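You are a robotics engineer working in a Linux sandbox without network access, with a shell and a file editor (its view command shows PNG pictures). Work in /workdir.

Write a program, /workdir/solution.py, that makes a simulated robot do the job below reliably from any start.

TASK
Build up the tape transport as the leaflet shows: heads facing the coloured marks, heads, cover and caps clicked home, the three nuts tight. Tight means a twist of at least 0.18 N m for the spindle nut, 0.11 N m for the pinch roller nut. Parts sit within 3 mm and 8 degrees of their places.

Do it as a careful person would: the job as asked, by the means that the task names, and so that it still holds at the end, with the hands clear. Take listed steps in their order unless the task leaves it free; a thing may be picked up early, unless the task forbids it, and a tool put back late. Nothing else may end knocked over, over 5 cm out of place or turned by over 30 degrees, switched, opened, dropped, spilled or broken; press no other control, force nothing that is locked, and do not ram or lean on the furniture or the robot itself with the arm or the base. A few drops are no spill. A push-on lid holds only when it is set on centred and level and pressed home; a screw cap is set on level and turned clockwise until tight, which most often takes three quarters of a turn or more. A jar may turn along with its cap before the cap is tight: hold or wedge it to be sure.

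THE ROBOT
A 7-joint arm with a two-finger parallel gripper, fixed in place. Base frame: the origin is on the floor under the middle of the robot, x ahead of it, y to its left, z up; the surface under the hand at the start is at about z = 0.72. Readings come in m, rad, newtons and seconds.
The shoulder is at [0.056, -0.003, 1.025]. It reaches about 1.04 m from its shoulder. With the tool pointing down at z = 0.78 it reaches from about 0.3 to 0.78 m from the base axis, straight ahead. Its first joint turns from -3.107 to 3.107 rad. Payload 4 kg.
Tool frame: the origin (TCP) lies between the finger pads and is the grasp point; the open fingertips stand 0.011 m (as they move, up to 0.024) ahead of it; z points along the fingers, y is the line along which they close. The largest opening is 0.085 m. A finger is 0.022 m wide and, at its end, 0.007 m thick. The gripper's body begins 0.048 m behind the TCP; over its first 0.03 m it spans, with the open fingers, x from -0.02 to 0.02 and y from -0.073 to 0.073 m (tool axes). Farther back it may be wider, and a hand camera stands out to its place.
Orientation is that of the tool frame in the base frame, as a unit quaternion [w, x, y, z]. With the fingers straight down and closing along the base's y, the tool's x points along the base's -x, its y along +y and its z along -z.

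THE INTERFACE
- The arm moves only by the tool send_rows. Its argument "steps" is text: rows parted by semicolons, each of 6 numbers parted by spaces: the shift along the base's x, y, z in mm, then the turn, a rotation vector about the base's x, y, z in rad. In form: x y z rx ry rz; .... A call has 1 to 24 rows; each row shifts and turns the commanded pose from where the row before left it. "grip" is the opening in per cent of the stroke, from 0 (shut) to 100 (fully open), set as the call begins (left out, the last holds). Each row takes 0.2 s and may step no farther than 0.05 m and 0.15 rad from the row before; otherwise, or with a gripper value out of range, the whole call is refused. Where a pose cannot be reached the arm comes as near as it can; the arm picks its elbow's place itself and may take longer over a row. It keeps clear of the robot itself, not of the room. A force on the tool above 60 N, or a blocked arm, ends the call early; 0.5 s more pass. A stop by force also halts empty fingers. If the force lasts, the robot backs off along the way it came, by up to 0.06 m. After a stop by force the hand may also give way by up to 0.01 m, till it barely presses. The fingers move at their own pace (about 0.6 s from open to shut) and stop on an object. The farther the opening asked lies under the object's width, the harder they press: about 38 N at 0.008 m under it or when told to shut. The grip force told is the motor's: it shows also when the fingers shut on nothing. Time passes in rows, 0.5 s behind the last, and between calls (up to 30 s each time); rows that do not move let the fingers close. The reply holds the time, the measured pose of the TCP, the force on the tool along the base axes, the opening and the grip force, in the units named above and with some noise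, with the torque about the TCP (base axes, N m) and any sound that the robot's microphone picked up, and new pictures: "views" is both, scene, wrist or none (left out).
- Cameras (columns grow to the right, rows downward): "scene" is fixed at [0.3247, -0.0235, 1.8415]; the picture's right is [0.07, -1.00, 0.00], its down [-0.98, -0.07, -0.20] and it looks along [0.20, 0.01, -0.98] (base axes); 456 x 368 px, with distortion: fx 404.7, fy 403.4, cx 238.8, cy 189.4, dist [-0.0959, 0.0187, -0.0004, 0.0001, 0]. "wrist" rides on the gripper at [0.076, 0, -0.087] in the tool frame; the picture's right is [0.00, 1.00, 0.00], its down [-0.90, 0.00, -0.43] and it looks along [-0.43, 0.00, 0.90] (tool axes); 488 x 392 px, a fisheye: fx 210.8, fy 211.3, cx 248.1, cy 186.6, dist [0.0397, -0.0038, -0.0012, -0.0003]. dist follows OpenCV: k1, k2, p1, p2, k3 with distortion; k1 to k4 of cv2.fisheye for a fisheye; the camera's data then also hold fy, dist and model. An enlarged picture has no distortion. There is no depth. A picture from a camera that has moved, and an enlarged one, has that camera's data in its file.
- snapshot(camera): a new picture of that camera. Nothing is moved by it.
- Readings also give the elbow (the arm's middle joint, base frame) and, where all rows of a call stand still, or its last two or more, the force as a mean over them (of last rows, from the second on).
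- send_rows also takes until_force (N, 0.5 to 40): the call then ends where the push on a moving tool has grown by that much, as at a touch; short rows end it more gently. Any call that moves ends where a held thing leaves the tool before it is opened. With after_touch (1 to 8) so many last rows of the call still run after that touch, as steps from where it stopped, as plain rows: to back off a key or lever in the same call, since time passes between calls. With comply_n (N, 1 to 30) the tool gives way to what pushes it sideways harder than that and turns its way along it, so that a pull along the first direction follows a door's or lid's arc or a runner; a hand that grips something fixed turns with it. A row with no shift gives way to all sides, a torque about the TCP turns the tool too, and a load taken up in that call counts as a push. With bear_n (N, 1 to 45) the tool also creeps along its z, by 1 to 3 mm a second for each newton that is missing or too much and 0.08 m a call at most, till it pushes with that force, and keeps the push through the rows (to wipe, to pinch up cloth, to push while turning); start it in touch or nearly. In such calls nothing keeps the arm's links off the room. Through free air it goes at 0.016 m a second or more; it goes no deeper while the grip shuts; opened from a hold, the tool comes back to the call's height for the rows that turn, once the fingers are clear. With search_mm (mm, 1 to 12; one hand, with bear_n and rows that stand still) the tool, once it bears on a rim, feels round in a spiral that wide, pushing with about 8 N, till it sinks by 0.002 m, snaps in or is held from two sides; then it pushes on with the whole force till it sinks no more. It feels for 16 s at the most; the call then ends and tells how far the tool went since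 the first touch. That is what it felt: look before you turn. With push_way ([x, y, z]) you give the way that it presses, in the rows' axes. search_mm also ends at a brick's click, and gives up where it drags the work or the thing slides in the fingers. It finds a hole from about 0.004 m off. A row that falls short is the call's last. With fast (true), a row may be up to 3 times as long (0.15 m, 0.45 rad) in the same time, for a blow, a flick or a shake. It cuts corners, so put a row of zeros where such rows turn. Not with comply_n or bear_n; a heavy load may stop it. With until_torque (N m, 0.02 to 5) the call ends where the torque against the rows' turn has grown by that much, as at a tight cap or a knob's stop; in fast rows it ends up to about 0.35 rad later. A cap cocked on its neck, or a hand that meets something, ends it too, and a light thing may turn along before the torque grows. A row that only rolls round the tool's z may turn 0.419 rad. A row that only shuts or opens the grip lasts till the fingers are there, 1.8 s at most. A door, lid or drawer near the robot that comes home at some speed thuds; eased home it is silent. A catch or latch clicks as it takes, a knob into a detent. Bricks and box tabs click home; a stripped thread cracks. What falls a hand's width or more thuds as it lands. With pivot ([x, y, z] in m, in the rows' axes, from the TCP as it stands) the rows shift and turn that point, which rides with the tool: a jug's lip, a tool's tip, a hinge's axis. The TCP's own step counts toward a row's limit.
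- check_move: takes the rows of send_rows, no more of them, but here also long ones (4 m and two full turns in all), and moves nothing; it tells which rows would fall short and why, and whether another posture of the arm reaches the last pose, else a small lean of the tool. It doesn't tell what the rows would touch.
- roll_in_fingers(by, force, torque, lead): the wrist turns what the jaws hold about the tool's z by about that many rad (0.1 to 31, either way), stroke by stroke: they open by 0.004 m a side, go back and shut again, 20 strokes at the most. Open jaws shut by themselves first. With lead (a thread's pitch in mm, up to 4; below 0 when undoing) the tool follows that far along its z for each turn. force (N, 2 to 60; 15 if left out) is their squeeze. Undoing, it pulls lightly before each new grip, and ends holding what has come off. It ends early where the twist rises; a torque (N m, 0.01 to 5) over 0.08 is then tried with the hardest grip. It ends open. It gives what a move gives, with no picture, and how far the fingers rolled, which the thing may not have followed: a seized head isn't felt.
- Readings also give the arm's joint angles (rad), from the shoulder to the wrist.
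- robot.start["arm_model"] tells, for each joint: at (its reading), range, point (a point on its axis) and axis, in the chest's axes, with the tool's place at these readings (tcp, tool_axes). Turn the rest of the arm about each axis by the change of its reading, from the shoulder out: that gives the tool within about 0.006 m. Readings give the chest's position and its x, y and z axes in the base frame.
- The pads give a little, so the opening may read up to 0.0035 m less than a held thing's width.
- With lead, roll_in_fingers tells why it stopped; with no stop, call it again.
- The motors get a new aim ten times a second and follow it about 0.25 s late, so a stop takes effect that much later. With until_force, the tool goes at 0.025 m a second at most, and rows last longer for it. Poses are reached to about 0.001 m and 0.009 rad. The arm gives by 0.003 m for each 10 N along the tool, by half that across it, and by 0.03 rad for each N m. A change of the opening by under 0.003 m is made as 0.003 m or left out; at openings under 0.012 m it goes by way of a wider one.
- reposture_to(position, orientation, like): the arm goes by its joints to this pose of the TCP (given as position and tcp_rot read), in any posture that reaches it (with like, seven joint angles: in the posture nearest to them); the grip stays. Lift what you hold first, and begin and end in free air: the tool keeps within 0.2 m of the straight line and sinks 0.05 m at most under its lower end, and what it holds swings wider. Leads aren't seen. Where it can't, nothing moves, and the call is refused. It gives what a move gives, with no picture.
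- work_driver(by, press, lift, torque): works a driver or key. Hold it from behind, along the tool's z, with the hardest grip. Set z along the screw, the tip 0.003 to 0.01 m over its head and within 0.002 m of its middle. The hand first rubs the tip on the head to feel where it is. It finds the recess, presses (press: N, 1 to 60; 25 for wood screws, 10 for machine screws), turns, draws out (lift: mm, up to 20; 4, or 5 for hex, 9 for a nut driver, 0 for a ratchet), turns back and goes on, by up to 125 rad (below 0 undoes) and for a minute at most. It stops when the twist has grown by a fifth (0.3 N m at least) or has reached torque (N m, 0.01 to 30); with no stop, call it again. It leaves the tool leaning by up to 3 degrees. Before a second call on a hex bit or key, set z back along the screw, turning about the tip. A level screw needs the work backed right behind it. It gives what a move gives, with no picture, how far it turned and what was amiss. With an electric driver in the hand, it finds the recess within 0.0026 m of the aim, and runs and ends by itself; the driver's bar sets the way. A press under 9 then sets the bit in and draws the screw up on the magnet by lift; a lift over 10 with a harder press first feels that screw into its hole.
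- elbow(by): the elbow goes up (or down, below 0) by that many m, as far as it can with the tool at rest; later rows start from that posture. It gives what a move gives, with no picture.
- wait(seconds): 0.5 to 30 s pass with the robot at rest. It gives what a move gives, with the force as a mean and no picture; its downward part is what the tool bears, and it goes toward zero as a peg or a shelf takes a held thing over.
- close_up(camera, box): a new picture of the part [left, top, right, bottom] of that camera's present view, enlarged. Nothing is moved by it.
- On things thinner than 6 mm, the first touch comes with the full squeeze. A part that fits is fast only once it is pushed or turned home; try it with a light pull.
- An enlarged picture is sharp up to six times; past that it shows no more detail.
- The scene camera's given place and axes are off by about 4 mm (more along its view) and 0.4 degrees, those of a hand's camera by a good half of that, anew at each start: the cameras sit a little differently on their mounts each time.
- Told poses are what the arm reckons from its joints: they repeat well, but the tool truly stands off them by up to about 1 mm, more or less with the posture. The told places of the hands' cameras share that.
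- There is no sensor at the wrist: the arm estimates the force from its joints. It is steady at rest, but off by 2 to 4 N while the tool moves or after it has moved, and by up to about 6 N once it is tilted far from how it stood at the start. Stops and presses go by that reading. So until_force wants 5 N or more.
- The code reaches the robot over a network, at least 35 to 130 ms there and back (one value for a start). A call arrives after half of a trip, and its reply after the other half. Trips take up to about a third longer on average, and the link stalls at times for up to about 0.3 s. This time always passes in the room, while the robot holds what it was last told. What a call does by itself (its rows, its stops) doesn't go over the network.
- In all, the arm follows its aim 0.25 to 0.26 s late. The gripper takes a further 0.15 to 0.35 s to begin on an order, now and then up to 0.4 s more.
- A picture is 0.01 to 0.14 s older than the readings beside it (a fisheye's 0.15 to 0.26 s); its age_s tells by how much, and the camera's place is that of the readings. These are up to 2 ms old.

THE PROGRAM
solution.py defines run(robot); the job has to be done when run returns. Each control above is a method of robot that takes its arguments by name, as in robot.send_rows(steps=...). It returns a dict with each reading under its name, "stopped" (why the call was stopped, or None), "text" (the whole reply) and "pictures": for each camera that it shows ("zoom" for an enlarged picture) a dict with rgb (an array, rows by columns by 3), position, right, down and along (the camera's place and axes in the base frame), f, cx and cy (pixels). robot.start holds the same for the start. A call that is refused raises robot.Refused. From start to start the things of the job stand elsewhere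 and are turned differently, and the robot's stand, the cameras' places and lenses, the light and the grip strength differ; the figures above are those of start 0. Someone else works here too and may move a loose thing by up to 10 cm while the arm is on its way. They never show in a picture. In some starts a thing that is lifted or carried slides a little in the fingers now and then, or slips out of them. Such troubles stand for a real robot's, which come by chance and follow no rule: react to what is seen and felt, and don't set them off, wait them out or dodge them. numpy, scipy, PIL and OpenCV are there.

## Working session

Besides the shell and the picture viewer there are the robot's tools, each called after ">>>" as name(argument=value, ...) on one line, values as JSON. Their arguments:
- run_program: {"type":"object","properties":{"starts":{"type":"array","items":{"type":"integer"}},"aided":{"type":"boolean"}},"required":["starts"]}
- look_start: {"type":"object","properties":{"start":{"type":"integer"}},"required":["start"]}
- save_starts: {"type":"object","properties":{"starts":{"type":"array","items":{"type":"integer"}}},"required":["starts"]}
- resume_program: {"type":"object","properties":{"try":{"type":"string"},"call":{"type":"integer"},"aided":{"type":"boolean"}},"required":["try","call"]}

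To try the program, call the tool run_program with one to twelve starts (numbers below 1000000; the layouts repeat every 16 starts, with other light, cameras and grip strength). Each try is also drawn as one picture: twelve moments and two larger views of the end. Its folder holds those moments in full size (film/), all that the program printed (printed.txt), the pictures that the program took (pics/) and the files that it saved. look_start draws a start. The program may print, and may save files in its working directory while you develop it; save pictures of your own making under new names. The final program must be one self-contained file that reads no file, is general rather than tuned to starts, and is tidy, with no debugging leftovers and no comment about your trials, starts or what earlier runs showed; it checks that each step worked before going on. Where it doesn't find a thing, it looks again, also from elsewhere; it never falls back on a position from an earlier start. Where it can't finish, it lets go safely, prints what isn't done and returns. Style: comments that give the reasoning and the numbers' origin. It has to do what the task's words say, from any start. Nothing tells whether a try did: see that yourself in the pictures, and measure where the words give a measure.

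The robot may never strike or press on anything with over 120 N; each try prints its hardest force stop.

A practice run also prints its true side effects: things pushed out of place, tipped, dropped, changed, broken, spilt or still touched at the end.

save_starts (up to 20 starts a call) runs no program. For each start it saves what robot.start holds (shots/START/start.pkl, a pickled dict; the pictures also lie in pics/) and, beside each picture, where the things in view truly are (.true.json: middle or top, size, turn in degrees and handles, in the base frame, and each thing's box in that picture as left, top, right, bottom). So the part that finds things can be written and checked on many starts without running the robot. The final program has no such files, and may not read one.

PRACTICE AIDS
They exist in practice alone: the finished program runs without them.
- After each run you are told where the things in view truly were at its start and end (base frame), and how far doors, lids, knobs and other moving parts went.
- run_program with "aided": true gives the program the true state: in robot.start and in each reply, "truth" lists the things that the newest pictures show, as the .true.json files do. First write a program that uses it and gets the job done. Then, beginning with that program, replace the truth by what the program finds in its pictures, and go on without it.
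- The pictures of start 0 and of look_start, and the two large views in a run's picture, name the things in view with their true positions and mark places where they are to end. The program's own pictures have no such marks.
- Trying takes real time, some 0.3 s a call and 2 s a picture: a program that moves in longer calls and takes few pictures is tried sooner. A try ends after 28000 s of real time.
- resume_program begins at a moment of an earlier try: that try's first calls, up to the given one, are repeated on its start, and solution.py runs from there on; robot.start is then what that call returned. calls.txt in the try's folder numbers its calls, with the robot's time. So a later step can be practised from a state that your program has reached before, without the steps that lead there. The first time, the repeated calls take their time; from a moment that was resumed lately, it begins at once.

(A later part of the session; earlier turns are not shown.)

```bash
cd /workdir/dev; cat m_kinds.py m_find.py
```

```text
from m_bench import *
from scipy import sparse


# ---------------------------------------------------------------- the loose parts
# Each part's frame is that of its fitted state: z up, origin in the middle of its underside, front towards -x.

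def directions(count):
    """Directions spread evenly over the sphere."""
    z = 1 - (2 * np.arange(count) + 1) / count
    a = np.arange(count) * np.pi * (3 - 5 ** 0.5)
    return np.c_[np.sqrt(1 - z * z) * np.cos(a), np.sqrt(1 - z * z) * np.sin(a), z]


SIGHTS = directions(400)
X, Y = np.eye(3)[:2]


def circle(r, z, n=10):
    a = np.linspace(0, 2 * np.pi, n, endpoint=False)
    return np.c_[r * np.cos(a), r * np.sin(a), z + 0 * a]


def lattice(xs, ys, zs):
    return np.stack(np.meshgrid(xs, ys, zs, indexing="ij"), -1).reshape(-1, 3)


def spun(ups, count):
    """Orientations that have one of these part directions upward, each in so many turns about the vertical."""
    return np.array([turn(UP * yaw) @ swing(up, UP) for up in ups for yaw in np.arange(count) * 2 * np.pi / count])


class Kind:
    """A kind of part: its shape, points on its painted faces, the directions that can point up when it lies flat,
    and the orientations to try for it in a picture."""

    def __init__(self, shape, paint, rests, resting, askew, symmetric=False):
        self.shape, self.paint, self.rests = shape, np.vstack(paint) * MM, rests
        self.resting, self.askew, self.symmetric = resting, askew, symmetric
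        self.middle = (shape.points.min(0) + shape.points.max(0)) / 2
        self.radius = np.linalg.norm(shape.points - self.middle, axis=1).max()
        self.sketches = None

    def sketch(self, sights):
        """For each direction to an eye (part's frame), 72 of the edge points that show, from the middle, and their tangents."""
        if self.sketches is None:
            self.sketches = []
            for sight in SIGHTS:
                eye = self.middle + 0.25 * sight
                points, tangents = self.shape.edges(eye)
                seen = np.flatnonzero(~self.shape.hides(points, eye) & (np.abs(tangents @ sight) < 0.95))
                seen = seen[np.linspace(0, len(seen) - 1, 72).astype(int)]
                self.sketches.append((points[seen] - self.middle, tangents[seen]))
            self.sketches = np.array(self.sketches, np.float32)
        return self.sketches[np.argmax(sights @ SIGHTS.T, 1)].transpose(1, 0, 2, 3)


def round_kind(shape, paint, symmetric):
    ups = directions(330)
    return Kind(shape, paint, [UP, -UP], spun([UP], 1), np.array([swing(UP, up) for up in ups if up[2] > -0.05 or not symmetric]), symmetric)


def head_kind():
    s = Shape(1.5)
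    s.box(-7.9, 10.8, -8.8, 8.8, 0.3, 21.7)
    s.box(-2.65, 2.65, -5.75, 5.75, -6.8, 0.3)
    arc = [(-11.9 + 2.4 * t * t, -8.4 * t) for t in np.linspace(-1, 1, 7)]
    s.prism([(-7.9, 8.4), *arc, (-7.9, -8.4)], 0.4, 21.5)
    for z in (0.4, 21.5):
        for a, b in zip(arc[:-1], arc[1:]):
            s.line((*a, z), (*b, z))
    for end in (arc[0], arc[-1]):
        s.line((*end, 0.4), (*end, 21.5))
    paint = [lattice((-5, 1.5, 8), (-9, 9), (4, 11, 18)), lattice((11.2,), (-5, 0, 5), (4, 11, 18)),
             lattice((-5, 1.5, 8), (-5, 0, 5), (22.2,)), lattice((-5.5, 7), (-5, 0, 5), (-0.2,))]
    return Kind(s, paint, [Y, -Y, -X, -UP], spun([Y, -Y], 36), np.vstack([spun([UP, -UP, X, -X], 36), spun(directions(150), 22)]))


def cover_kind():
    s = Shape(3)
    s.block(-19, 19, -58, 58, 18, 29)
    s.block(8, 19, -58, 58, 0, 18)
    s.rect(-19, 19, -58, 58, 28.6)
    s.rect(-13.9, -8.8, -50, 50, 29)
    s.line((-19, -44, 18), (-19, 44, 18))
    s.line((19, -58, 0), (19, 58, 0))
    for side in (-1, 1):
        s.box(-19, -8, *sorted((side * 44, side * 58)), 0, 26)
        s.barrel(6, 0, 18, 0, side * 50.5, rings=(0,))
        s.line((19, side * 58, 0), (19, side * 58, 26))
    paint = [lattice((-3, 6, 14), np.linspace(-50, 50, 5), (29.2,)), lattice((-19.2, 19.2), np.linspace(-50, 50, 5), (23,))]
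    tilted = [unit(UP + a * X + b * Y) for a in (-0.25, 0, 0.25) for b in (-0.13, 0, 0.13)]
    return Kind(s, paint, [UP, -UP, X, -X], spun([UP], 72), spun(tilted + [-UP, X, -X], 72))


def guide_roller_kind():
    s = Shape(1.5)
    s.barrel(12.5, 0, 3)
    s.barrel(11, 3, 13, rings=())
    s.barrel(12.5, 13, 16)
    for z in (0, 16):
        s.ring(4.0, z)
    return round_kind(s, [circle(8.5, -0.2), circle(8.5, 16.2), circle(11.2, 8)], True)


def pinch_roller_kind():
    s = Shape(1.5)
    s.barrel(17, 0.7, 14.8)
    for z in (0, 15.7):
        s.ring(8, z)
        s.ring(4.35, z)
    return round_kind(s, [circle(12.5, 0.5), circle(12.5, 15), circle(17.2, 8)], True)


def nut_kind(radius, bore):
    s = Shape(1.5)
    s.barrel(radius, 0, 13, rings=())
    for z in (0, 13):
        s.ring(radius - 0.4, z)
        s.ring(bore, z)
    return round_kind(s, [circle(0.65 * radius, -0.2), circle(0.65 * radius, 13.2), circle(radius + 0.2, 6.5, 20)], True)


def cap_kind():
    s = Shape(1.5)
    s.barrel(9, 0, 10.3)
    s.barrel(7.5, 10.3, 12, rings=(1,))
    s.ring(3.3, 0)
    return round_kind(s, [circle(6.5, -0.2), circle(4, 12.2), circle(9.2, 5)], False)


def reel_table_kind():
    s = Shape(2)
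    s.barrel(27, 0, 10)
    s.ring(26.25, 10.6)
    s.ring(14.75, 10.6)
    s.barrel(13, 10, 16, rings=(1,))
    for z in (0, 16):
        s.ring(4.3, z)
    return round_kind(s, [circle(20.5, 10.7, 16)], False)


HEAD, COVER, GUIDE_ROLLER, PINCH_ROLLER = head_kind(), cover_kind(), guide_roller_kind(), pinch_roller_kind()
PINCH_NUT, SPINDLE_NUT, CAP, REEL_TABLE = nut_kind(11.5, 3.5), nut_kind(14, 4.35), cap_kind(), reel_table_kind()

# Each part's kind and tone against the deck's plate, as logs: red over green, yellow over blue, brightness.
LOOKS = {"erase head": (HEAD, (0.85, 0.65, -0.1)), "record head": (HEAD, (0.28, 1.3, 0.0)),
         "play head": (HEAD, (-0.36, 0.38, -0.15)), "head cover": (COVER, (0.15, 0.22, -0.55)),
         "pinch roller": (PINCH_ROLLER, (0.2, 0.25, -0.9)), "guide roller": (GUIDE_ROLLER, (0.09, 0.18, 0.4)),
         "pinch roller nut": (PINCH_NUT, (0.32, 1.05, -0.1)), "roller cap": (CAP, (-0.3, -0.65, -0.05)),
         "reel table": (REEL_TABLE, (0.1, 0.17, -0.9)), "spindle nut": (SPINDLE_NUT, (0.24, 0.34, -0.75))}


class Part:
    def __init__(self, name, pose, score=0.0):
        self.name, self.kind, self.pose, self.score = name, LOOKS[name][0], pose, score
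        self.inspected = self.fitted = False

    @property
    def middle(self):
        return self.pose(self.kind.middle)
from m_kinds import *


# ---------------------------------------------------------------- finding parts in pictures

FINE = np.array([2.5, 2, 1.5, 1, 0.7]) * MM


def enclosure(view, frame, spots):
    """How fully (0 to 1) each spot (in the frame) is ringed by edges 5 to 20 mm away, as a small part's middle is."""
    eye, level = frame.inverse()(view.camera.p), spots[..., 2].mean()
    xs, ys = (eye[k] + np.arange(-300, 301) * MM for k in (0, 1))
    rgb = sample(view.rgb, view.project(frame(np.stack(np.broadcast_arrays(xs[:, None], ys[None, :], level), -1))))
    field = cv2.resize(edge_field(rgb, 1.0, 1.2), (301, 301), interpolation=cv2.INTER_AREA)
    around = []
    for a in np.arange(12) * np.pi / 6:
        spoke = np.zeros((21, 21), np.uint8)
        ends = [tuple(np.round(10 + r * np.array([np.cos(a), np.sin(a)])).astype(int).tolist()) for r in (2.5, 10)]
        around.append(cv2.dilate(field @ np.float32([np.cos(2 * a), np.sin(2 * a)]), cv2.line(spoke, *ends, 1),
                                 borderType=cv2.BORDER_REPLICATE))
    weakest = np.sort(around, 0)[1:7].mean(0)
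    on_level = (spots - eye)[..., 1::-1] * (eye[2] - level) / (eye[2] - spots[..., 2:])
    return sample(np.pad(weakest, 1), on_level / (2 * MM) + 151)


def search(kind, turns, point, reach, floor, views, count=2):
    """The likeliest poses of a part whose middle is within reach of the point and whose lowest point is in the floor's range.

    Every orientation's outline is slid over every view at once, as a sparse matrix times the view's shifted edge fields.
    """
    cell = max(1.3 * MM, kind.radius / 14)
    steps = np.arange(-np.ceil(reach / cell), np.ceil(reach / cell) + 1) * cell
    under = -((kind.shape.points[::3] - kind.middle) @ turns[:, 2].T).min(0)
    heights = np.arange(floor[0] + under.min(), floor[1] + under.max() + cell, 1.5 * cell)
    point = np.r_[point[:2], heights.mean()]
    shifts = lattice(steps, steps, heights - point[2])
    half, fine = int(1.15 * kind.radius / cell) + 1, max(2, round(cell / (0.9 * MM)))
    total = 0
    for view in views:
        distance, sight = np.linalg.norm(view.camera.p - point), unit(view.camera.p - point)
        right = unit(np.cross(view.camera.R[:, 1], -sight))
        axes = np.c_[right, np.cross(right, sight), sight]

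        def flatten(points):
            local = points @ axes
            return local[..., :2] / (1 - local[..., 2:] / distance) / cell

        slides = np.round(flatten(shifts)).astype(int)
        slide = np.abs(slides).max()
        ticks = np.arange(-(half + slide) * fine, (half + slide) * fine + 1) * cell / fine
        rgb = sample(view.rgb, view.project(point + ticks[None, :, None] * axes[:, 0] + ticks[:, None, None] * axes[:, 1]))
        field = edge_field(rgb, 0.9, 0.55 * fine)[::fine, ::fine]
        shifted = np.lib.stride_tricks.sliding_window_view(field, (2 * slide + 1,) * 2, (0, 1)).reshape(-1, (2 * slide + 1) ** 2)
        points, tangents = kind.sketch(sight @ turns) @ turns.transpose(0, 2, 1)
        column, row = np.clip(np.round(flatten(points)).astype(int) + half, 0, 2 * half).transpose(2, 0, 1)
        u, v = unit(tangents @ axes[:, :2]).transpose(2, 0, 1)
        index = 2 * (row * (2 * half + 1) + column)
        outlines = sparse.csr_matrix((np.stack([v * v - u * u, -2 * u * v], 2).astype(np.float32).ravel(),
                                      np.stack([index, index + 1], 2).ravel(), np.arange(len(turns) + 1) * 2 * u.shape[1]),
                                     (len(turns), len(shifted)))
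        total = total + (outlines @ shifted)[:, (slides[:, 1] + slide) * (2 * slide + 1) + slides[:, 0] + slide] / u.shape[1]
    lowest = heights[None, :] - under[:, None]
    total = total.reshape(len(turns), -1, len(heights)) - 9 * ((lowest < floor[0] - cell) | (lowest > floor[1] + cell))[:, None]
    total = total.reshape(len(turns), -1)
    best, found = total.max(1) / len(views), []
    for _ in range(min(count, len(turns))):
        i = np.argmax(best)
        found.append((best[i], Pose(turns[i], point + shifts[np.argmax(total[i])] - turns[i] @ kind.middle)))
        best[np.einsum("nij,ij->n", turns, turns[i]) > 1 + 2 * np.cos(0.5)] = -9
    return found


def tones(rgb, white):
    c = np.log(rgb / white + 0.05)
    return np.stack([c[..., 0] - c[..., 1], (c[..., 0] + c[..., 1]) / 2 - c[..., 2], c.mean(-1)], -1)


def likeness(name, pose, views, white):
    """How well (0 to 1) the painted faces have this part's colour. Glare pales level faces, so the richest samples count."""
    kind, tone = LOOKS[name]
    samples = []
    for view in views:
        points = pose(kind.paint[~kind.shape.hides(kind.paint, pose.inverse()(view.camera.p))])
        points = points[view.shows(points)]
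        if len(points):
            samples.append(tones(sample(view.rgb, view.project(points)), white))
    if sum(map(len, samples)) < 4:
        return 0.5      # as for a reel table on its top: its underside is a mirror
    samples = np.vstack(samples)
    rich = np.linalg.norm(samples[:, :2], axis=1)
    seen = np.r_[np.median(samples[rich >= np.percentile(rich, 65), :2], 0), np.percentile(samples[:, 2], 75)]
    return 1 / (1 + np.sum(((seen - tone) / [0.35, 0.65, 1.0]) ** 2) ** 2)


def back_to_front(name, pose, view, white):
    """Whether a head has its colour where its bare metal face should be, rather than as far towards its back."""
    tone, colour = np.array(LOOKS[name][1][:2]), []
    for x in (-9.2, 8.1):
        points = np.vstack([lattice(x, (-8.9, 8.9), range(3, 20, 4)), lattice(x, (-4, 0, 4), (0.1, 21.9))]) * MM
        points = pose(points[~HEAD.shape.hides(points, pose.inverse()(view.camera.p))])
        points = points[view.shows(points)]
        if len(points) < 3:
            return False
        colour.append(np.median(tones(sample(view.rgb, view.project(points)), white)[:, :2] @ tone) / (tone @ tone))
    return colour[0] > colour[1] + 0.2


def evidence(kind, pose, views):
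    """The length of outline (mm a view) that the pictures bear out beyond chance, and the share of it."""
    found = np.concatenate([support(kind.shape, pose, view) for view in views])
    return np.sum(found - 0.25) * kind.shape.step / len(views), found.sum() / max(len(found), 20)


def jiggled(kind, pose, views):
    """Bevels show as double edges that a fit can stick on, so it is restarted from all round while that helps."""
    size = max(1.5 * MM, kind.radius / 9)
    best = evidence(kind, pose, views)[0]
    for _ in range(3):
        before = best
        for step in np.vstack([np.eye(6), -np.eye(6)]) * np.repeat([size, 0.09], 3):
            R = pose.R @ turn(step[3:])
            trial = refine(kind.shape, Pose(R, pose(kind.middle + step[:3]) - R @ kind.middle), views,
                           np.geomspace(0.8 * size, 0.7 * MM, 6), (0.004, 0.15))
            if (length := evidence(kind, trial, views)[0]) > best:
                best, pose = length, trial
        if best < 1.03 * before:
            break
    return pose


def best_pose(kind, poses, views):
    """The best fit from these first guesses. A head's body is nearly square, so its quarter turns are tried as well."""
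    if kind is HEAD:
        turns = [turn(UP * quarter * np.pi / 2) for quarter in (1, 2, 3)]
        poses = poses + [poses[0] * Pose(R, (X - R @ X) * x * MM) for R in turns for x in (0, 1.5)]
    poses = [refine(kind.shape, pose, views, FINE, (0.003, 0.1)) for pose in poses]
    poses = sorted(poses, key=lambda pose: -evidence(kind, pose, views)[0])[:3]
    return max((jiggled(kind, pose, views) for pose in poses), key=lambda pose: evidence(kind, pose, views)[0])


SMALL = [name for name in LOOKS if name != "head cover"]


class Finder:
    """Keeps the bench's list of loose parts true to what the hand's camera sees."""

    def __init__(self, bench):
        self.bench = bench
        self.doubtful = []
        self.lost_at = None      # where a part left the fingers, until it is found again

    def floor(self, point, radius):
        """The lowest and highest level that a part lying about here can rest on, be it on a fitted one or a cord."""
        deck = self.bench.deck
        around = deck.inverse()(point) + np.vstack([circle(radius, 0), circle(radius / 2, 0)])
        levels = ground(around[:, 0], around[:, 1]) + deck.p[2]
        tops = [part.pose(part.kind.shape.points)[:, 2].max() for part in self.bench.parts
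                if part.fitted and np.linalg.norm((part.pose(part.kind.shape.points) - point)[:, :2], axis=1).min() < radius / 2]
        return levels.min() - MM, max(levels.max(), *tops, 0) + 4 * MM

    def identify(self, point, views, names, reach=0.009):
        """The best of the named parts about this point, scored by its edges and its colour, or None."""
        best = None
        for kind in dict.fromkeys(LOOKS[name][0] for name in names):
            floor, fits = self.floor(point, kind.radius + reach), []
            reaches = np.geomspace(max(2.5 * MM, kind.radius / 8), 0.7 * MM, 10)
            for turns, favour in ((kind.resting, 1.1), (kind.askew, 1.0)):
                for _, pose in search(kind, turns, point, reach, floor, views, 6 if kind in (HEAD, COVER) else 2):
                    pose = refine(kind.shape, pose, views, reaches[::2], (0.004, 0.15))
                    fits.append((favour * evidence(kind, pose, views)[0], favour, pose))
            polished = []
            for _, favour, pose in sorted(fits, key=lambda fit: -fit[0])[:3 if kind in (HEAD, COVER) else 1]:
                pose = refine(kind.shape, pose, views, reaches[2:], (0.004, 0.15))
                length, share = evidence(kind, pose, views)
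                polished.append((favour * length, share, pose))
            length, share, pose = max(polished, key=lambda fit: fit[0])
            # The deck's markings and the leaflet's pictures can pass for parts, but only for ones sunk into them.
            if self.bench.clearance(np.c_[kind.shape.points, 0 * kind.shape.points[:, 0]], pose, self.bench.fixtures()[2:]) < -5 * MM:
                continue
            for name in (name for name in names if LOOKS[name][0] is kind):
                like = likeness(name, pose, views, self.bench.white)
                merit = max(length, 0) ** 0.5 * share ** 2 * like
                if share > 0.3 and like > 0.1 and (best is None or merit > best[0]):
                    best = merit, Part(name, pose, share * like ** 0.25)

    def showing(self, views, point, radius):
        """The nearest views that show most of what lies round a point."""
        ring = point + circle(radius, 0.004, 8)
        views = sorted(views, key=lambda view: np.linalg.norm(view.camera.p - point))
        return [view for view in views if view.shows(ring).sum() >= 6][:4]

    def suspects(self, views, least):
        """Places in these views where a small part seems to lie, the likeliest first."""
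        deck = self.bench.deck
        x, y = np.meshgrid(np.arange(-370, 260, 2) * MM, np.arange(-540, 450, 2) * MM, indexing="ij")
        spots = np.dstack([x, y, ground(x, y) + 10 * MM])
        coarse, total, weights = deck(spots[::3, ::3]), 0, 0.3
        for view in views:
            seen = view.shows(coarse.reshape(-1, 3) + UP * 0.006, 20).reshape(coarse.shape[:2])
            seen &= unit(view.camera.p - coarse)[..., 2] > 0.7
            weight = cv2.resize(cv2.erode(seen.astype(np.float32), np.ones((3, 3))), x.shape[::-1])
            total, weights = total + weight * enclosure(view, deck, spots), weights + weight
        ringed = cv2.GaussianBlur(total / weights, (0, 0), 1.5)
        peaks = (ringed == cv2.dilate(ringed, np.ones((15, 15)))) & (ringed > least)
        return deck(spots[peaks][np.argsort(-ringed[peaks])])

    def cover_suspects(self, views, turns):
        """The cover is too long to be ringed by edges, so its outline is slid over everything, tile by tile."""
        found = []
        for x, y, _ in lattice(np.arange(-300, 201, 100), np.arange(-400, 401, 100), 0) * MM:
            point = self.bench.deck(np.array([x, y, ground(x, y) + 0.015]))
            near = self.showing(views, point, 0.05)
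            for match, pose in search(COVER, turns, point, 0.052, self.floor(point, 0.07), near) if near else []:
                if match > 0.2 and (seeing := self.showing(views, pose.p, 0.05)):
                    pose = refine(COVER.shape, pose, seeing, np.geomspace(8, 1.5, 6) * MM, (0.006, 0.15))
                    merit = evidence(COVER, pose, seeing)[0] * likeness("head cover", pose, seeing, self.bench.white)
                    found.append((merit * len(seeing) / (len(seeing) + 1), pose(COVER.middle)))
        return [point for _, point in sorted(found, key=lambda fit: -fit[0])[:4]]

    def part_at(self, point):
        for part in self.bench.parts:
            inside = part.kind.shape.gap(part.pose.inverse()(point[None]), np.zeros(1)) < 3 * MM
            if inside or np.linalg.norm(point - part.middle) < 0.3 * part.kind.radius:
                return part
        return None

    def sweep(self, views, points, names):
        """For each of the points that no known part explains: the best of the named parts there, or None."""
        found = []
        for point in points:
            near = self.showing(views, point, 0.02)
            if near and self.part_at(point) is None:
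                found.append((point, self.identify(point, near, names, 0.014 if "head cover" in names else 0.009)))
        return found

    def survey(self, views):
        """Lists the parts on the board and the desk. Their names are first guesses, to be confirmed from close by."""
        deck, parts = self.bench.deck, self.bench.parts
        covers = [part for _, part in self.sweep(views, self.cover_suspects(views, COVER.resting), ["head cover"]) if part]
        parts += sorted(covers, key=lambda part: -part.score)[:1]
        points = [point for point in self.suspects(views, 0.3) if ground(*deck.inverse()(point)[:2]) < 0]
        for point, part in self.sweep(views, points[:15], SMALL):
            if part and part.score > 0.4:
                parts.append(part)
            else:
                self.doubtful.append(point)

    def laid_flat(self, part, views):
        """A part that lies nearly flat on one level lies quite flat, which settles what the pictures show least well."""
        kind, pose, deck = part.kind, part.pose, self.bench.deck
        up = max(kind.rests, key=lambda up: up @ pose.R[2])
        points = deck.inverse()(pose(kind.shape.points))
        levels = ground(points[:, 0], points[:, 1])
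        if angle(up, pose.R[2]) > 0.18 or np.ptp(levels) > 0 or abs(points[:, 2].min() - levels[0]) > 2 * MM:
            return pose
        R = swing(pose.R @ up, UP) @ pose.R
        flat = refine(kind.shape, Pose(R, part.middle - R @ kind.middle), views, np.array([1.2, 1, 0.7]) * MM,
                      (0.003, 0.003, 0.003, 1e-4, 1e-4, 0.1))
        return flat if evidence(kind, flat, views)[1] > 0.87 * evidence(kind, pose, views)[1] else pose

    def cords_round(self, part, views):
        """Points of the coloured leads and plugs near a part: those that look vivid in every view that shows them."""
        deck, span = self.bench.deck, np.arange(-1, 1.01, 0.04) * (part.kind.radius + 0.03)
        points = deck(lattice(span, span, np.arange(2, 15, 2) * MM) + np.r_[deck.inverse()(part.middle)[:2], DESK_LEVEL * MM])
        points = points[ground(*deck.inverse()(points).T[:2]) < (DESK_LEVEL + 1) * MM]
        votes, back = np.zeros(len(points)), part.pose.inverse()
        for view in views if len(points) else []:
            seen = view.shows(points) & ~part.kind.shape.hides(back(points), back(view.camera.p), 2 * MM)
            red, yellow, _ = tones(sample(view.rgb, view.project(points)), self.bench.white).T
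            # The desk is grey and the board brown, (0.35, 0.5) on these scales.
            votes += seen * np.where(np.hypot(red - 0.2, 0.7 * (yellow - 0.3)) > 0.6, 1, -len(views))
        return points[votes >= 2]

    def inspect(self, point, name):
        """Looks closely at a place where the named part is expected, and lists whatever part really lies there."""
        bench, known = self.bench, self.part_at(point)
        views = bench.close_views(point, LOOKS[name][0].radius)
        if known and not known.fitted:
            bench.parts.remove(known)
        part = self.identify(point, views, [name], 0.014)
        if part is None or part.score < 0.55:
            second = self.identify(point, views, SMALL, 0.014) if name in SMALL else self.identify(point, views, [name], 0.03)
            part = second if name in SMALL or part is None or (second and second.score > part.score) else part
        if part is None or self.part_at(part.middle):
            return None
        part.pose = best_pose(part.kind, [part.pose] + ([known.pose] if known and known.name == part.name else []), views)
        part.score = evidence(part.kind, part.pose, views)[1] * likeness(part.name, part.pose, views, bench.white) ** 0.25
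        if part.score < 0.43:
            return None
        part.pose, part.inspected = self.laid_flat(part, views), True
        bench.parts.append(part)
        bench.cords = self.cords_round(part, views)
        return part

    def leads(self, name):
        """Places worth a close look for the named part. Each list is drawn up only when the ones before have failed."""
        def loose():
            return [part for part in self.bench.parts if not part.fitted and (part.name in SMALL) == (name in SMALL)]

        def unexplained(stations):
            views = self.bench.overview(stations)
            if name in SMALL:
                points = self.suspects(views, 0.2)[:32]
            else:
                points = self.cover_suspects(views, np.vstack([COVER.resting, spun(COVER.rests[1:], 48)]))
            found = self.sweep(views, points, [name])
            return [point for point, part in sorted(found, key=lambda f: -f[1].score if f[1] else 0)[:6]]

        def round_about(point):
            # Moved or dropped, a part is most likely still within a hand's width or two of where it was.
            x, y, _ = self.bench.deck.inverse()(point) / MM
            return unexplained([(x - 70, y - 70), (x + 50, y), (x - 70, y + 70)])

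        # A dropped part may lie in the way of its twin, so it is looked for first.
        if self.lost_at is not None:
            yield from round_about(self.lost_at)
            yield from unexplained(STATIONS)
        for part in sorted(loose(), key=lambda part: (not part.inspected, -part.score)):
            if part.name == name:
                yield part.middle
                yield from round_about(part.middle)
        while self.doubtful and name in SMALL:
            yield self.doubtful.pop(0)
        yield from [part.middle for part in sorted(loose(), key=lambda part: part.score) if not part.inspected]
        yield from unexplained(STATIONS)
        yield from unexplained([(x - 60, y + 90) for x, y in STATIONS])

    def locate(self, name):
        for point in self.leads(name):
            part = self.inspect(point, name)
            if part and part.name == name:
                self.lost_at = None
                return part
        return None
```

```bash
cd /workdir/dev; cat m_plan.py
```

```text
from m_find import *
from scipy.spatial import cKDTree


# ---------------------------------------------------------------- choosing how to hold a part

class Holds:
    """All ways to hold a kind of part: tool poses in the part's frame, each with its width and a cost.

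    A grip is a closing axis, the width along it, and the line or patch (mm) that the pads can bear on.
    """

    def __init__(self, grips, wanted, shifts, flips=(1, -1)):
        found = []
        for closing, width, contact, extra in grips:
            closing, middle = np.array(closing, float), contact.mean(0)
            first = -UP if closing[2] == 0 else X
            for lean, flip in itertools.product(np.radians(np.arange(-180, 180, 5)), flips):
                z, y = turn(closing * lean) @ first, closing * flip
                R = np.c_[np.cross(y, z), y, z]
                for depth, shift in itertools.product(np.arange(-1, 13, 1.0), shifts):
                    tip = middle + R @ [shift, 0, depth]
                    local = (contact - tip) @ R
                    share = np.mean((np.abs(local[:, 0]) < 10.5) & (local[:, 2] < -0.3) & (local[:, 2] > -30))
                    if share >= wanted:
                        found.append((R, tip * MM - z * tip_ahead(width * MM), width * MM,
                                      extra + 3 * (1 - share) ** 2 + (shift / 10) ** 2 + 0.02 * depth))
        self.R, self.p, self.width, self.cost = map(np.array, zip(*found))

    def pose(self, i):
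        return Pose(self.R[i], self.p[i])


@functools.cache
def holds_for(kind):
    if kind is HEAD:
        along = np.arange(1.5, 21)
        return Holds([(X, 23, lattice(-0.5, 0, along), 0), (Y, 18, lattice((-3, 1.5, 6), 0, along), 0.5),
                      (UP, 29, lattice(0, np.arange(-5, 5.1), 7.55), 1.5)], 0.55, (-6, -3, 0, 3, 6))
    if kind is COVER:
        grips = [(X, 38, lattice(0, (y - 4, y, y + 4), np.arange(19, 29)), abs(y) / 12) for y in (0, -32, 32)]
        # Fallen on its top, it can be taken by a leg; on its side, from top to bottom, by its back wall or a leg.
        grips += [(X, 38, lattice(0, (y - 4, y, y + 4), np.arange(1, 11)), 5) for y in (-51, 51)]
        grips += [(UP, 29, lattice(x + np.arange(-4, 5), (y - 4, y, y + 4), 14.5), 3 + abs(y) / 12)
                  for x, y in ((14, 0), (14, -32), (14, 32), (-14, -51), (-14, 51))]
        return Holds(grips, 0.6, (0,))
    _, _, radius, _, height = max(kind.shape.barrels, key=lambda barrel: (barrel[2], barrel[4])) / MM
    grips = [(Y, 2 * radius, lattice(0, 0, np.arange(0.5, height, 0.5)), 0)]
    if kind is not REEL_TABLE:
        # One that has rolled against something may have only its faces free.
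        grips.append((UP, 2 * kind.middle[2] / MM, circle(min(radius - 2, 8), kind.middle[2] / MM, 16), 3))
    return Holds(grips, 0.5, (-8, -4, 0, 4, 8), (1,))


def alike(kind, pose, symmetric):
    """The poses that can't be told from this one: a round part's turns about its axis, with its y level to begin with."""
    if kind in (HEAD, COVER):
        return [pose]
    middle, turns = pose(kind.middle), []
    for z in [z for z in (pose.z, -pose.z) if z[2] > -0.5] if symmetric else [pose.z]:
        y = unit(np.cross(z, UP if abs(z[2]) < 0.999 else middle))
        turns += [np.c_[np.cross(y, z), y, z] @ turn(UP * spin) for spin in np.radians(np.arange(0, 360, 10))]
    return [Pose(R, middle - R @ kind.middle) for R in turns]


def askew(part):
    """Poses that a part out of easy reach is turned into by fingers that come askew as they close, and their costs."""
    middle, poses, costs = part.middle, [], []
    for yaw, lean in itertools.product((-0.4, -0.2, 0, 0.2, 0.4), (0, -0.17)):
        T = turn(UP * yaw) @ turn(np.cross(UP, unit(middle * [1, 1, 0])) * lean)
        for pose in alike(part.kind, part.pose, part.kind.symmetric)[::3]:
            poses.append(Pose(T @ pose.R, middle - T @ pose.R @ part.kind.middle))
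            costs.append(4 + 10 * (yaw ** 2 + 3 * lean ** 2))
    return poses, np.array(costs)


# Free places on the deck's plate, between the head block and the reels, to put a part down for a better grip.
PARKING = [(18, 0), (70, 0), (0, 45), (0, -45), (-5, 115), (5, -105)]
# A quarter turn in one grip often brings a finger onto the plate, so a part may also be left just past its tipping
# point, to sink onto its next face. These are the directions that then point up; a round part can lie on its side too.
SINKING = [X, unit(UP + 0.3 * X), unit(UP + 0.6 * X)]
UNSTEADY = {HEAD: [], CAP: SINKING + [unit(X - 0.3 * UP)], COVER: [unit(UP + 0.7 * X), unit(UP - 0.7 * X), unit(-X - 0.55 * UP)]}
SPREAD = 0.012      # how much wider than a part the fingers come down round it
LET_GO = 0.007      # and how much they open to leave it


def gaps_round(bench, part, centres, radii):
    """Gaps from sets of balls (3, balls, sets) to the cords and to every solid but the part's own."""
    limit, flat = 0.01, centres.reshape(3, -1)
    low, high = flat.min(1) - radii.max() - limit, flat.max(1) + radii.max() + limit
    things = [(shape, pose, 0) for shape, pose in bench.fixtures()]
    # Loose parts are less surely placed than fitted ones, so they get 2 mm more.
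    things += [(other.kind.shape, other.pose, 0 if other.fitted else 2 * MM) for other in bench.parts
               if other is not part and np.all(np.abs(other.middle - (low + high) / 2) < (high - low) / 2 + other.kind.radius)]
    gaps = [shape.gaps((pose.R.T @ (flat - pose.p[:, None])).reshape(centres.shape), radii + margin, limit)
            for shape, pose, margin in things]
    if len(bench.cords):
        distance = cKDTree(bench.cords).query(flat.T, distance_upper_bound=0.016)[0].reshape(centres.shape[1:])
        gaps.append(np.minimum((distance - radii[:, None]).min(0), limit)[None])
    return np.vstack(gaps)


class Costs:
    """The cost of each hold (rows) with the part at each of some poses (columns); infinite where the hand can't be.

    At first only the fingertips' corners are tested, which gives a bound. The whole hand is tested when asked for.
    """

    def __init__(self, bench, part, holds, poses, spread, allowed=True, extra=0.0, shunned=()):
        self.bench, self.part, self.holds, self.spread = bench, part, holds, spread
        self.R, self.p = np.array([pose.R for pose in poses]), np.array([pose.p for pose in poses])
        rows, columns = np.nonzero((holds.R[:, :, 2] @ self.R[:, 2].T < -0.45) & np.reshape(allowed, (-1, 1)))
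        R, p = self.hand(rows, columns)
        fine = bench.arm.reaches(R, p) & bench.arm.reaches(R, p - 0.03 * R[..., 2]) & bench.arm.reaches(R, p + 0.03 * UP, -0.006)
        self.base = np.full((len(holds.cost), len(poses)), np.inf)
        strain = 0.1 * bench.arm.roll(R, p) ** 2 + 0.2 * bench.arm.posture(p, R[..., 2])[1] ** 2
        for failed in shunned:
            strain += 4 * (np.abs(R[..., 1] @ failed.R[:, 1]) > 0.9) * (R[..., 2] @ failed.z > 0.97)
        self.base[rows, columns] = np.where(fine, 3 * (1 + R[:, 2, 2]) + strain, np.inf)
        self.base += extra
        self.cost, self.tested = self.base.copy(), np.isinf(self.base)
        self.test(rows[fine], columns[fine], False)
        self.whole = self, np.arange(len(poses))

    def hand(self, rows, columns):
        return self.R[columns] @ self.holds.R[rows], np.einsum("nij,nj->ni", self.R[columns], self.holds.p[rows]) + self.p[columns]

    def test(self, rows, columns, whole):
        for width in np.unique(self.holds.width[rows]):
            # The open hand, and the fingertips once more where they end up and on their way in.
            balls = hand_balls(width + self.spread)
            balls = np.vstack([balls, hand_balls(width)[:42], balls[:42] - [0, 0, 0.012, 0]]) if whole else balls[[28, 29, 40, 41]]
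            at = rows[self.holds.width[rows] == width], columns[self.holds.width[rows] == width]
            R, p = self.hand(*at)
            gaps = gaps_round(self.bench, self.part, balls[:, :3] @ R.transpose(1, 2, 0) + p.T[:, None], balls[:, 3])
            crowding = 1.5 * np.sum(np.exp(-gaps / 0.002) - np.exp(-5), 0)
            self.cost[at] = np.where(gaps.min(0) > 1.2 * MM, self.base[at] + crowding, np.inf)
            self.tested[at] = whole | np.isinf(self.cost[at])


def cheapest(extra, *tables):
    """The least sum of a hold's extra cost and its costs in the tables, each (table, columns); that hold; its columns."""
    while True:
        total = extra + sum(table.cost[:, columns].min(1) for table, columns in tables)
        rows = np.argsort(total)[:80]
        picks = [columns[table.cost[np.ix_(rows, columns)].argsort(1)[:, :3]] for table, columns in tables]
        if np.isinf(total[rows[0]]) or all(table.tested[rows[0], pick[0, 0]] for (table, _), pick in zip(tables, picks)):
            return total[rows[0]], rows[0], [pick[0, 0] for pick in picks]
        for (table, _), pick in zip(tables, picks):
            i, j = np.nonzero(~table.tested[rows[:, None], pick] & np.isfinite(total[rows, None]))
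            table.test(rows[i], pick[i, j], True)


def parking(bench, part):
    """Poses at the first free parking place, lying every way that the part can, and their upward directions."""
    kind = part.kind
    for x, y in PARKING:
        poses, ups = [], []
        for up in kind.rests + UNSTEADY.get(kind, SINKING):
            for R in spun([up], 24):
                under = -((kind.shape.points - kind.middle) @ R[2]).min()
                poses.append(bench.deck * Pose(R, np.array([x * MM, y * MM, under]) - R @ kind.middle))
                ups.append(up)
        centres = np.array([pose(kind.shape.points[::3]) for pose in poses]).T
        centres[2] = np.maximum(centres[2], bench.deck.p[2] + 6.5 * MM)
        free = np.flatnonzero(gaps_round(bench, part, centres, np.full(centres.shape[1], 6 * MM)).min(0) > 0)
        if len(free) > 0.2 * len(poses):
            return [poses[i] for i in free], [ups[i] for i in free]
    raise Setback("no free place to put a part down")


Plan = collections.namedtuple("Plan", "hold width spread met target final cost")


def plan(bench, part, goal, most_lean, shunned=()):
    """A hold with its width and spread, the part's pose as that hold meets it, and the pose to take it to.

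    That is final if one hold does for taking and fitting; otherwise it is the parking pose from which it gets on best.
    Grasps like the shunned ones, which have failed, cost more.
    """
    kind, holds = part.kind, holds_for(part.kind)
    goals, square = alike(kind, goal, False), -holds.R[:, 2, 2]
    fitting = Costs(bench, part, holds, goals, LET_GO, square > np.cos(most_lean + 0.01), 6 * (1 - square[:, None])).whole
    best = Plan(*[None] * 6, np.inf)
    for (poses, extra), spread in ((alike(kind, part.pose, kind.symmetric), 0.0), SPREAD), (askew(part), 2 * SPREAD):
        if best.cost < 12:
            break
        taking = Costs(bench, part, holds, poses, spread, extra=extra, shunned=shunned).whole
        cost, i, (j, k) = cheapest(holds.cost, taking, fitting)
        if cost < best.cost:
            best = Plan(holds.pose(i), holds.width[i], spread, poses[j], goals[k], True, cost)
        if best.cost < 6:
            break
        places, ups = parking(bench, part)
        leaving = Costs(bench, part, holds, places, LET_GO, np.isfinite(taking[0].cost).any(1))
        retaking = Costs(bench, part, holds, places, SPREAD, np.isfinite(fitting[0].cost).any(1))
        for k, (place, up) in enumerate(zip(places, ups)):
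            column = np.array([k])
            # A part that needs turning over gets there by steps, each with its top a quarter turn nearer to up.
            further = 30 + 10 * angle(up, UP) + 20 * (up @ part.pose.R[2] > 0.9 and part.pose.p[2] > bench.deck.p[2] - 0.005)
            onward = 2 + min(further, cheapest(holds.cost, (retaking, column), fitting)[0]) + 12 * np.arccos(np.abs(up).max())
            if onward < best.cost:
                cost, i, (j, _) = cheapest(holds.cost + onward, taking, (leaving, column))
                if cost < best.cost:
                    best = Plan(holds.pose(i), holds.width[i], spread, poses[j], place, False, cost)
    if np.isinf(best.cost):
        raise Setback(f"no way to get hold of the {part.name}")
    return best
```

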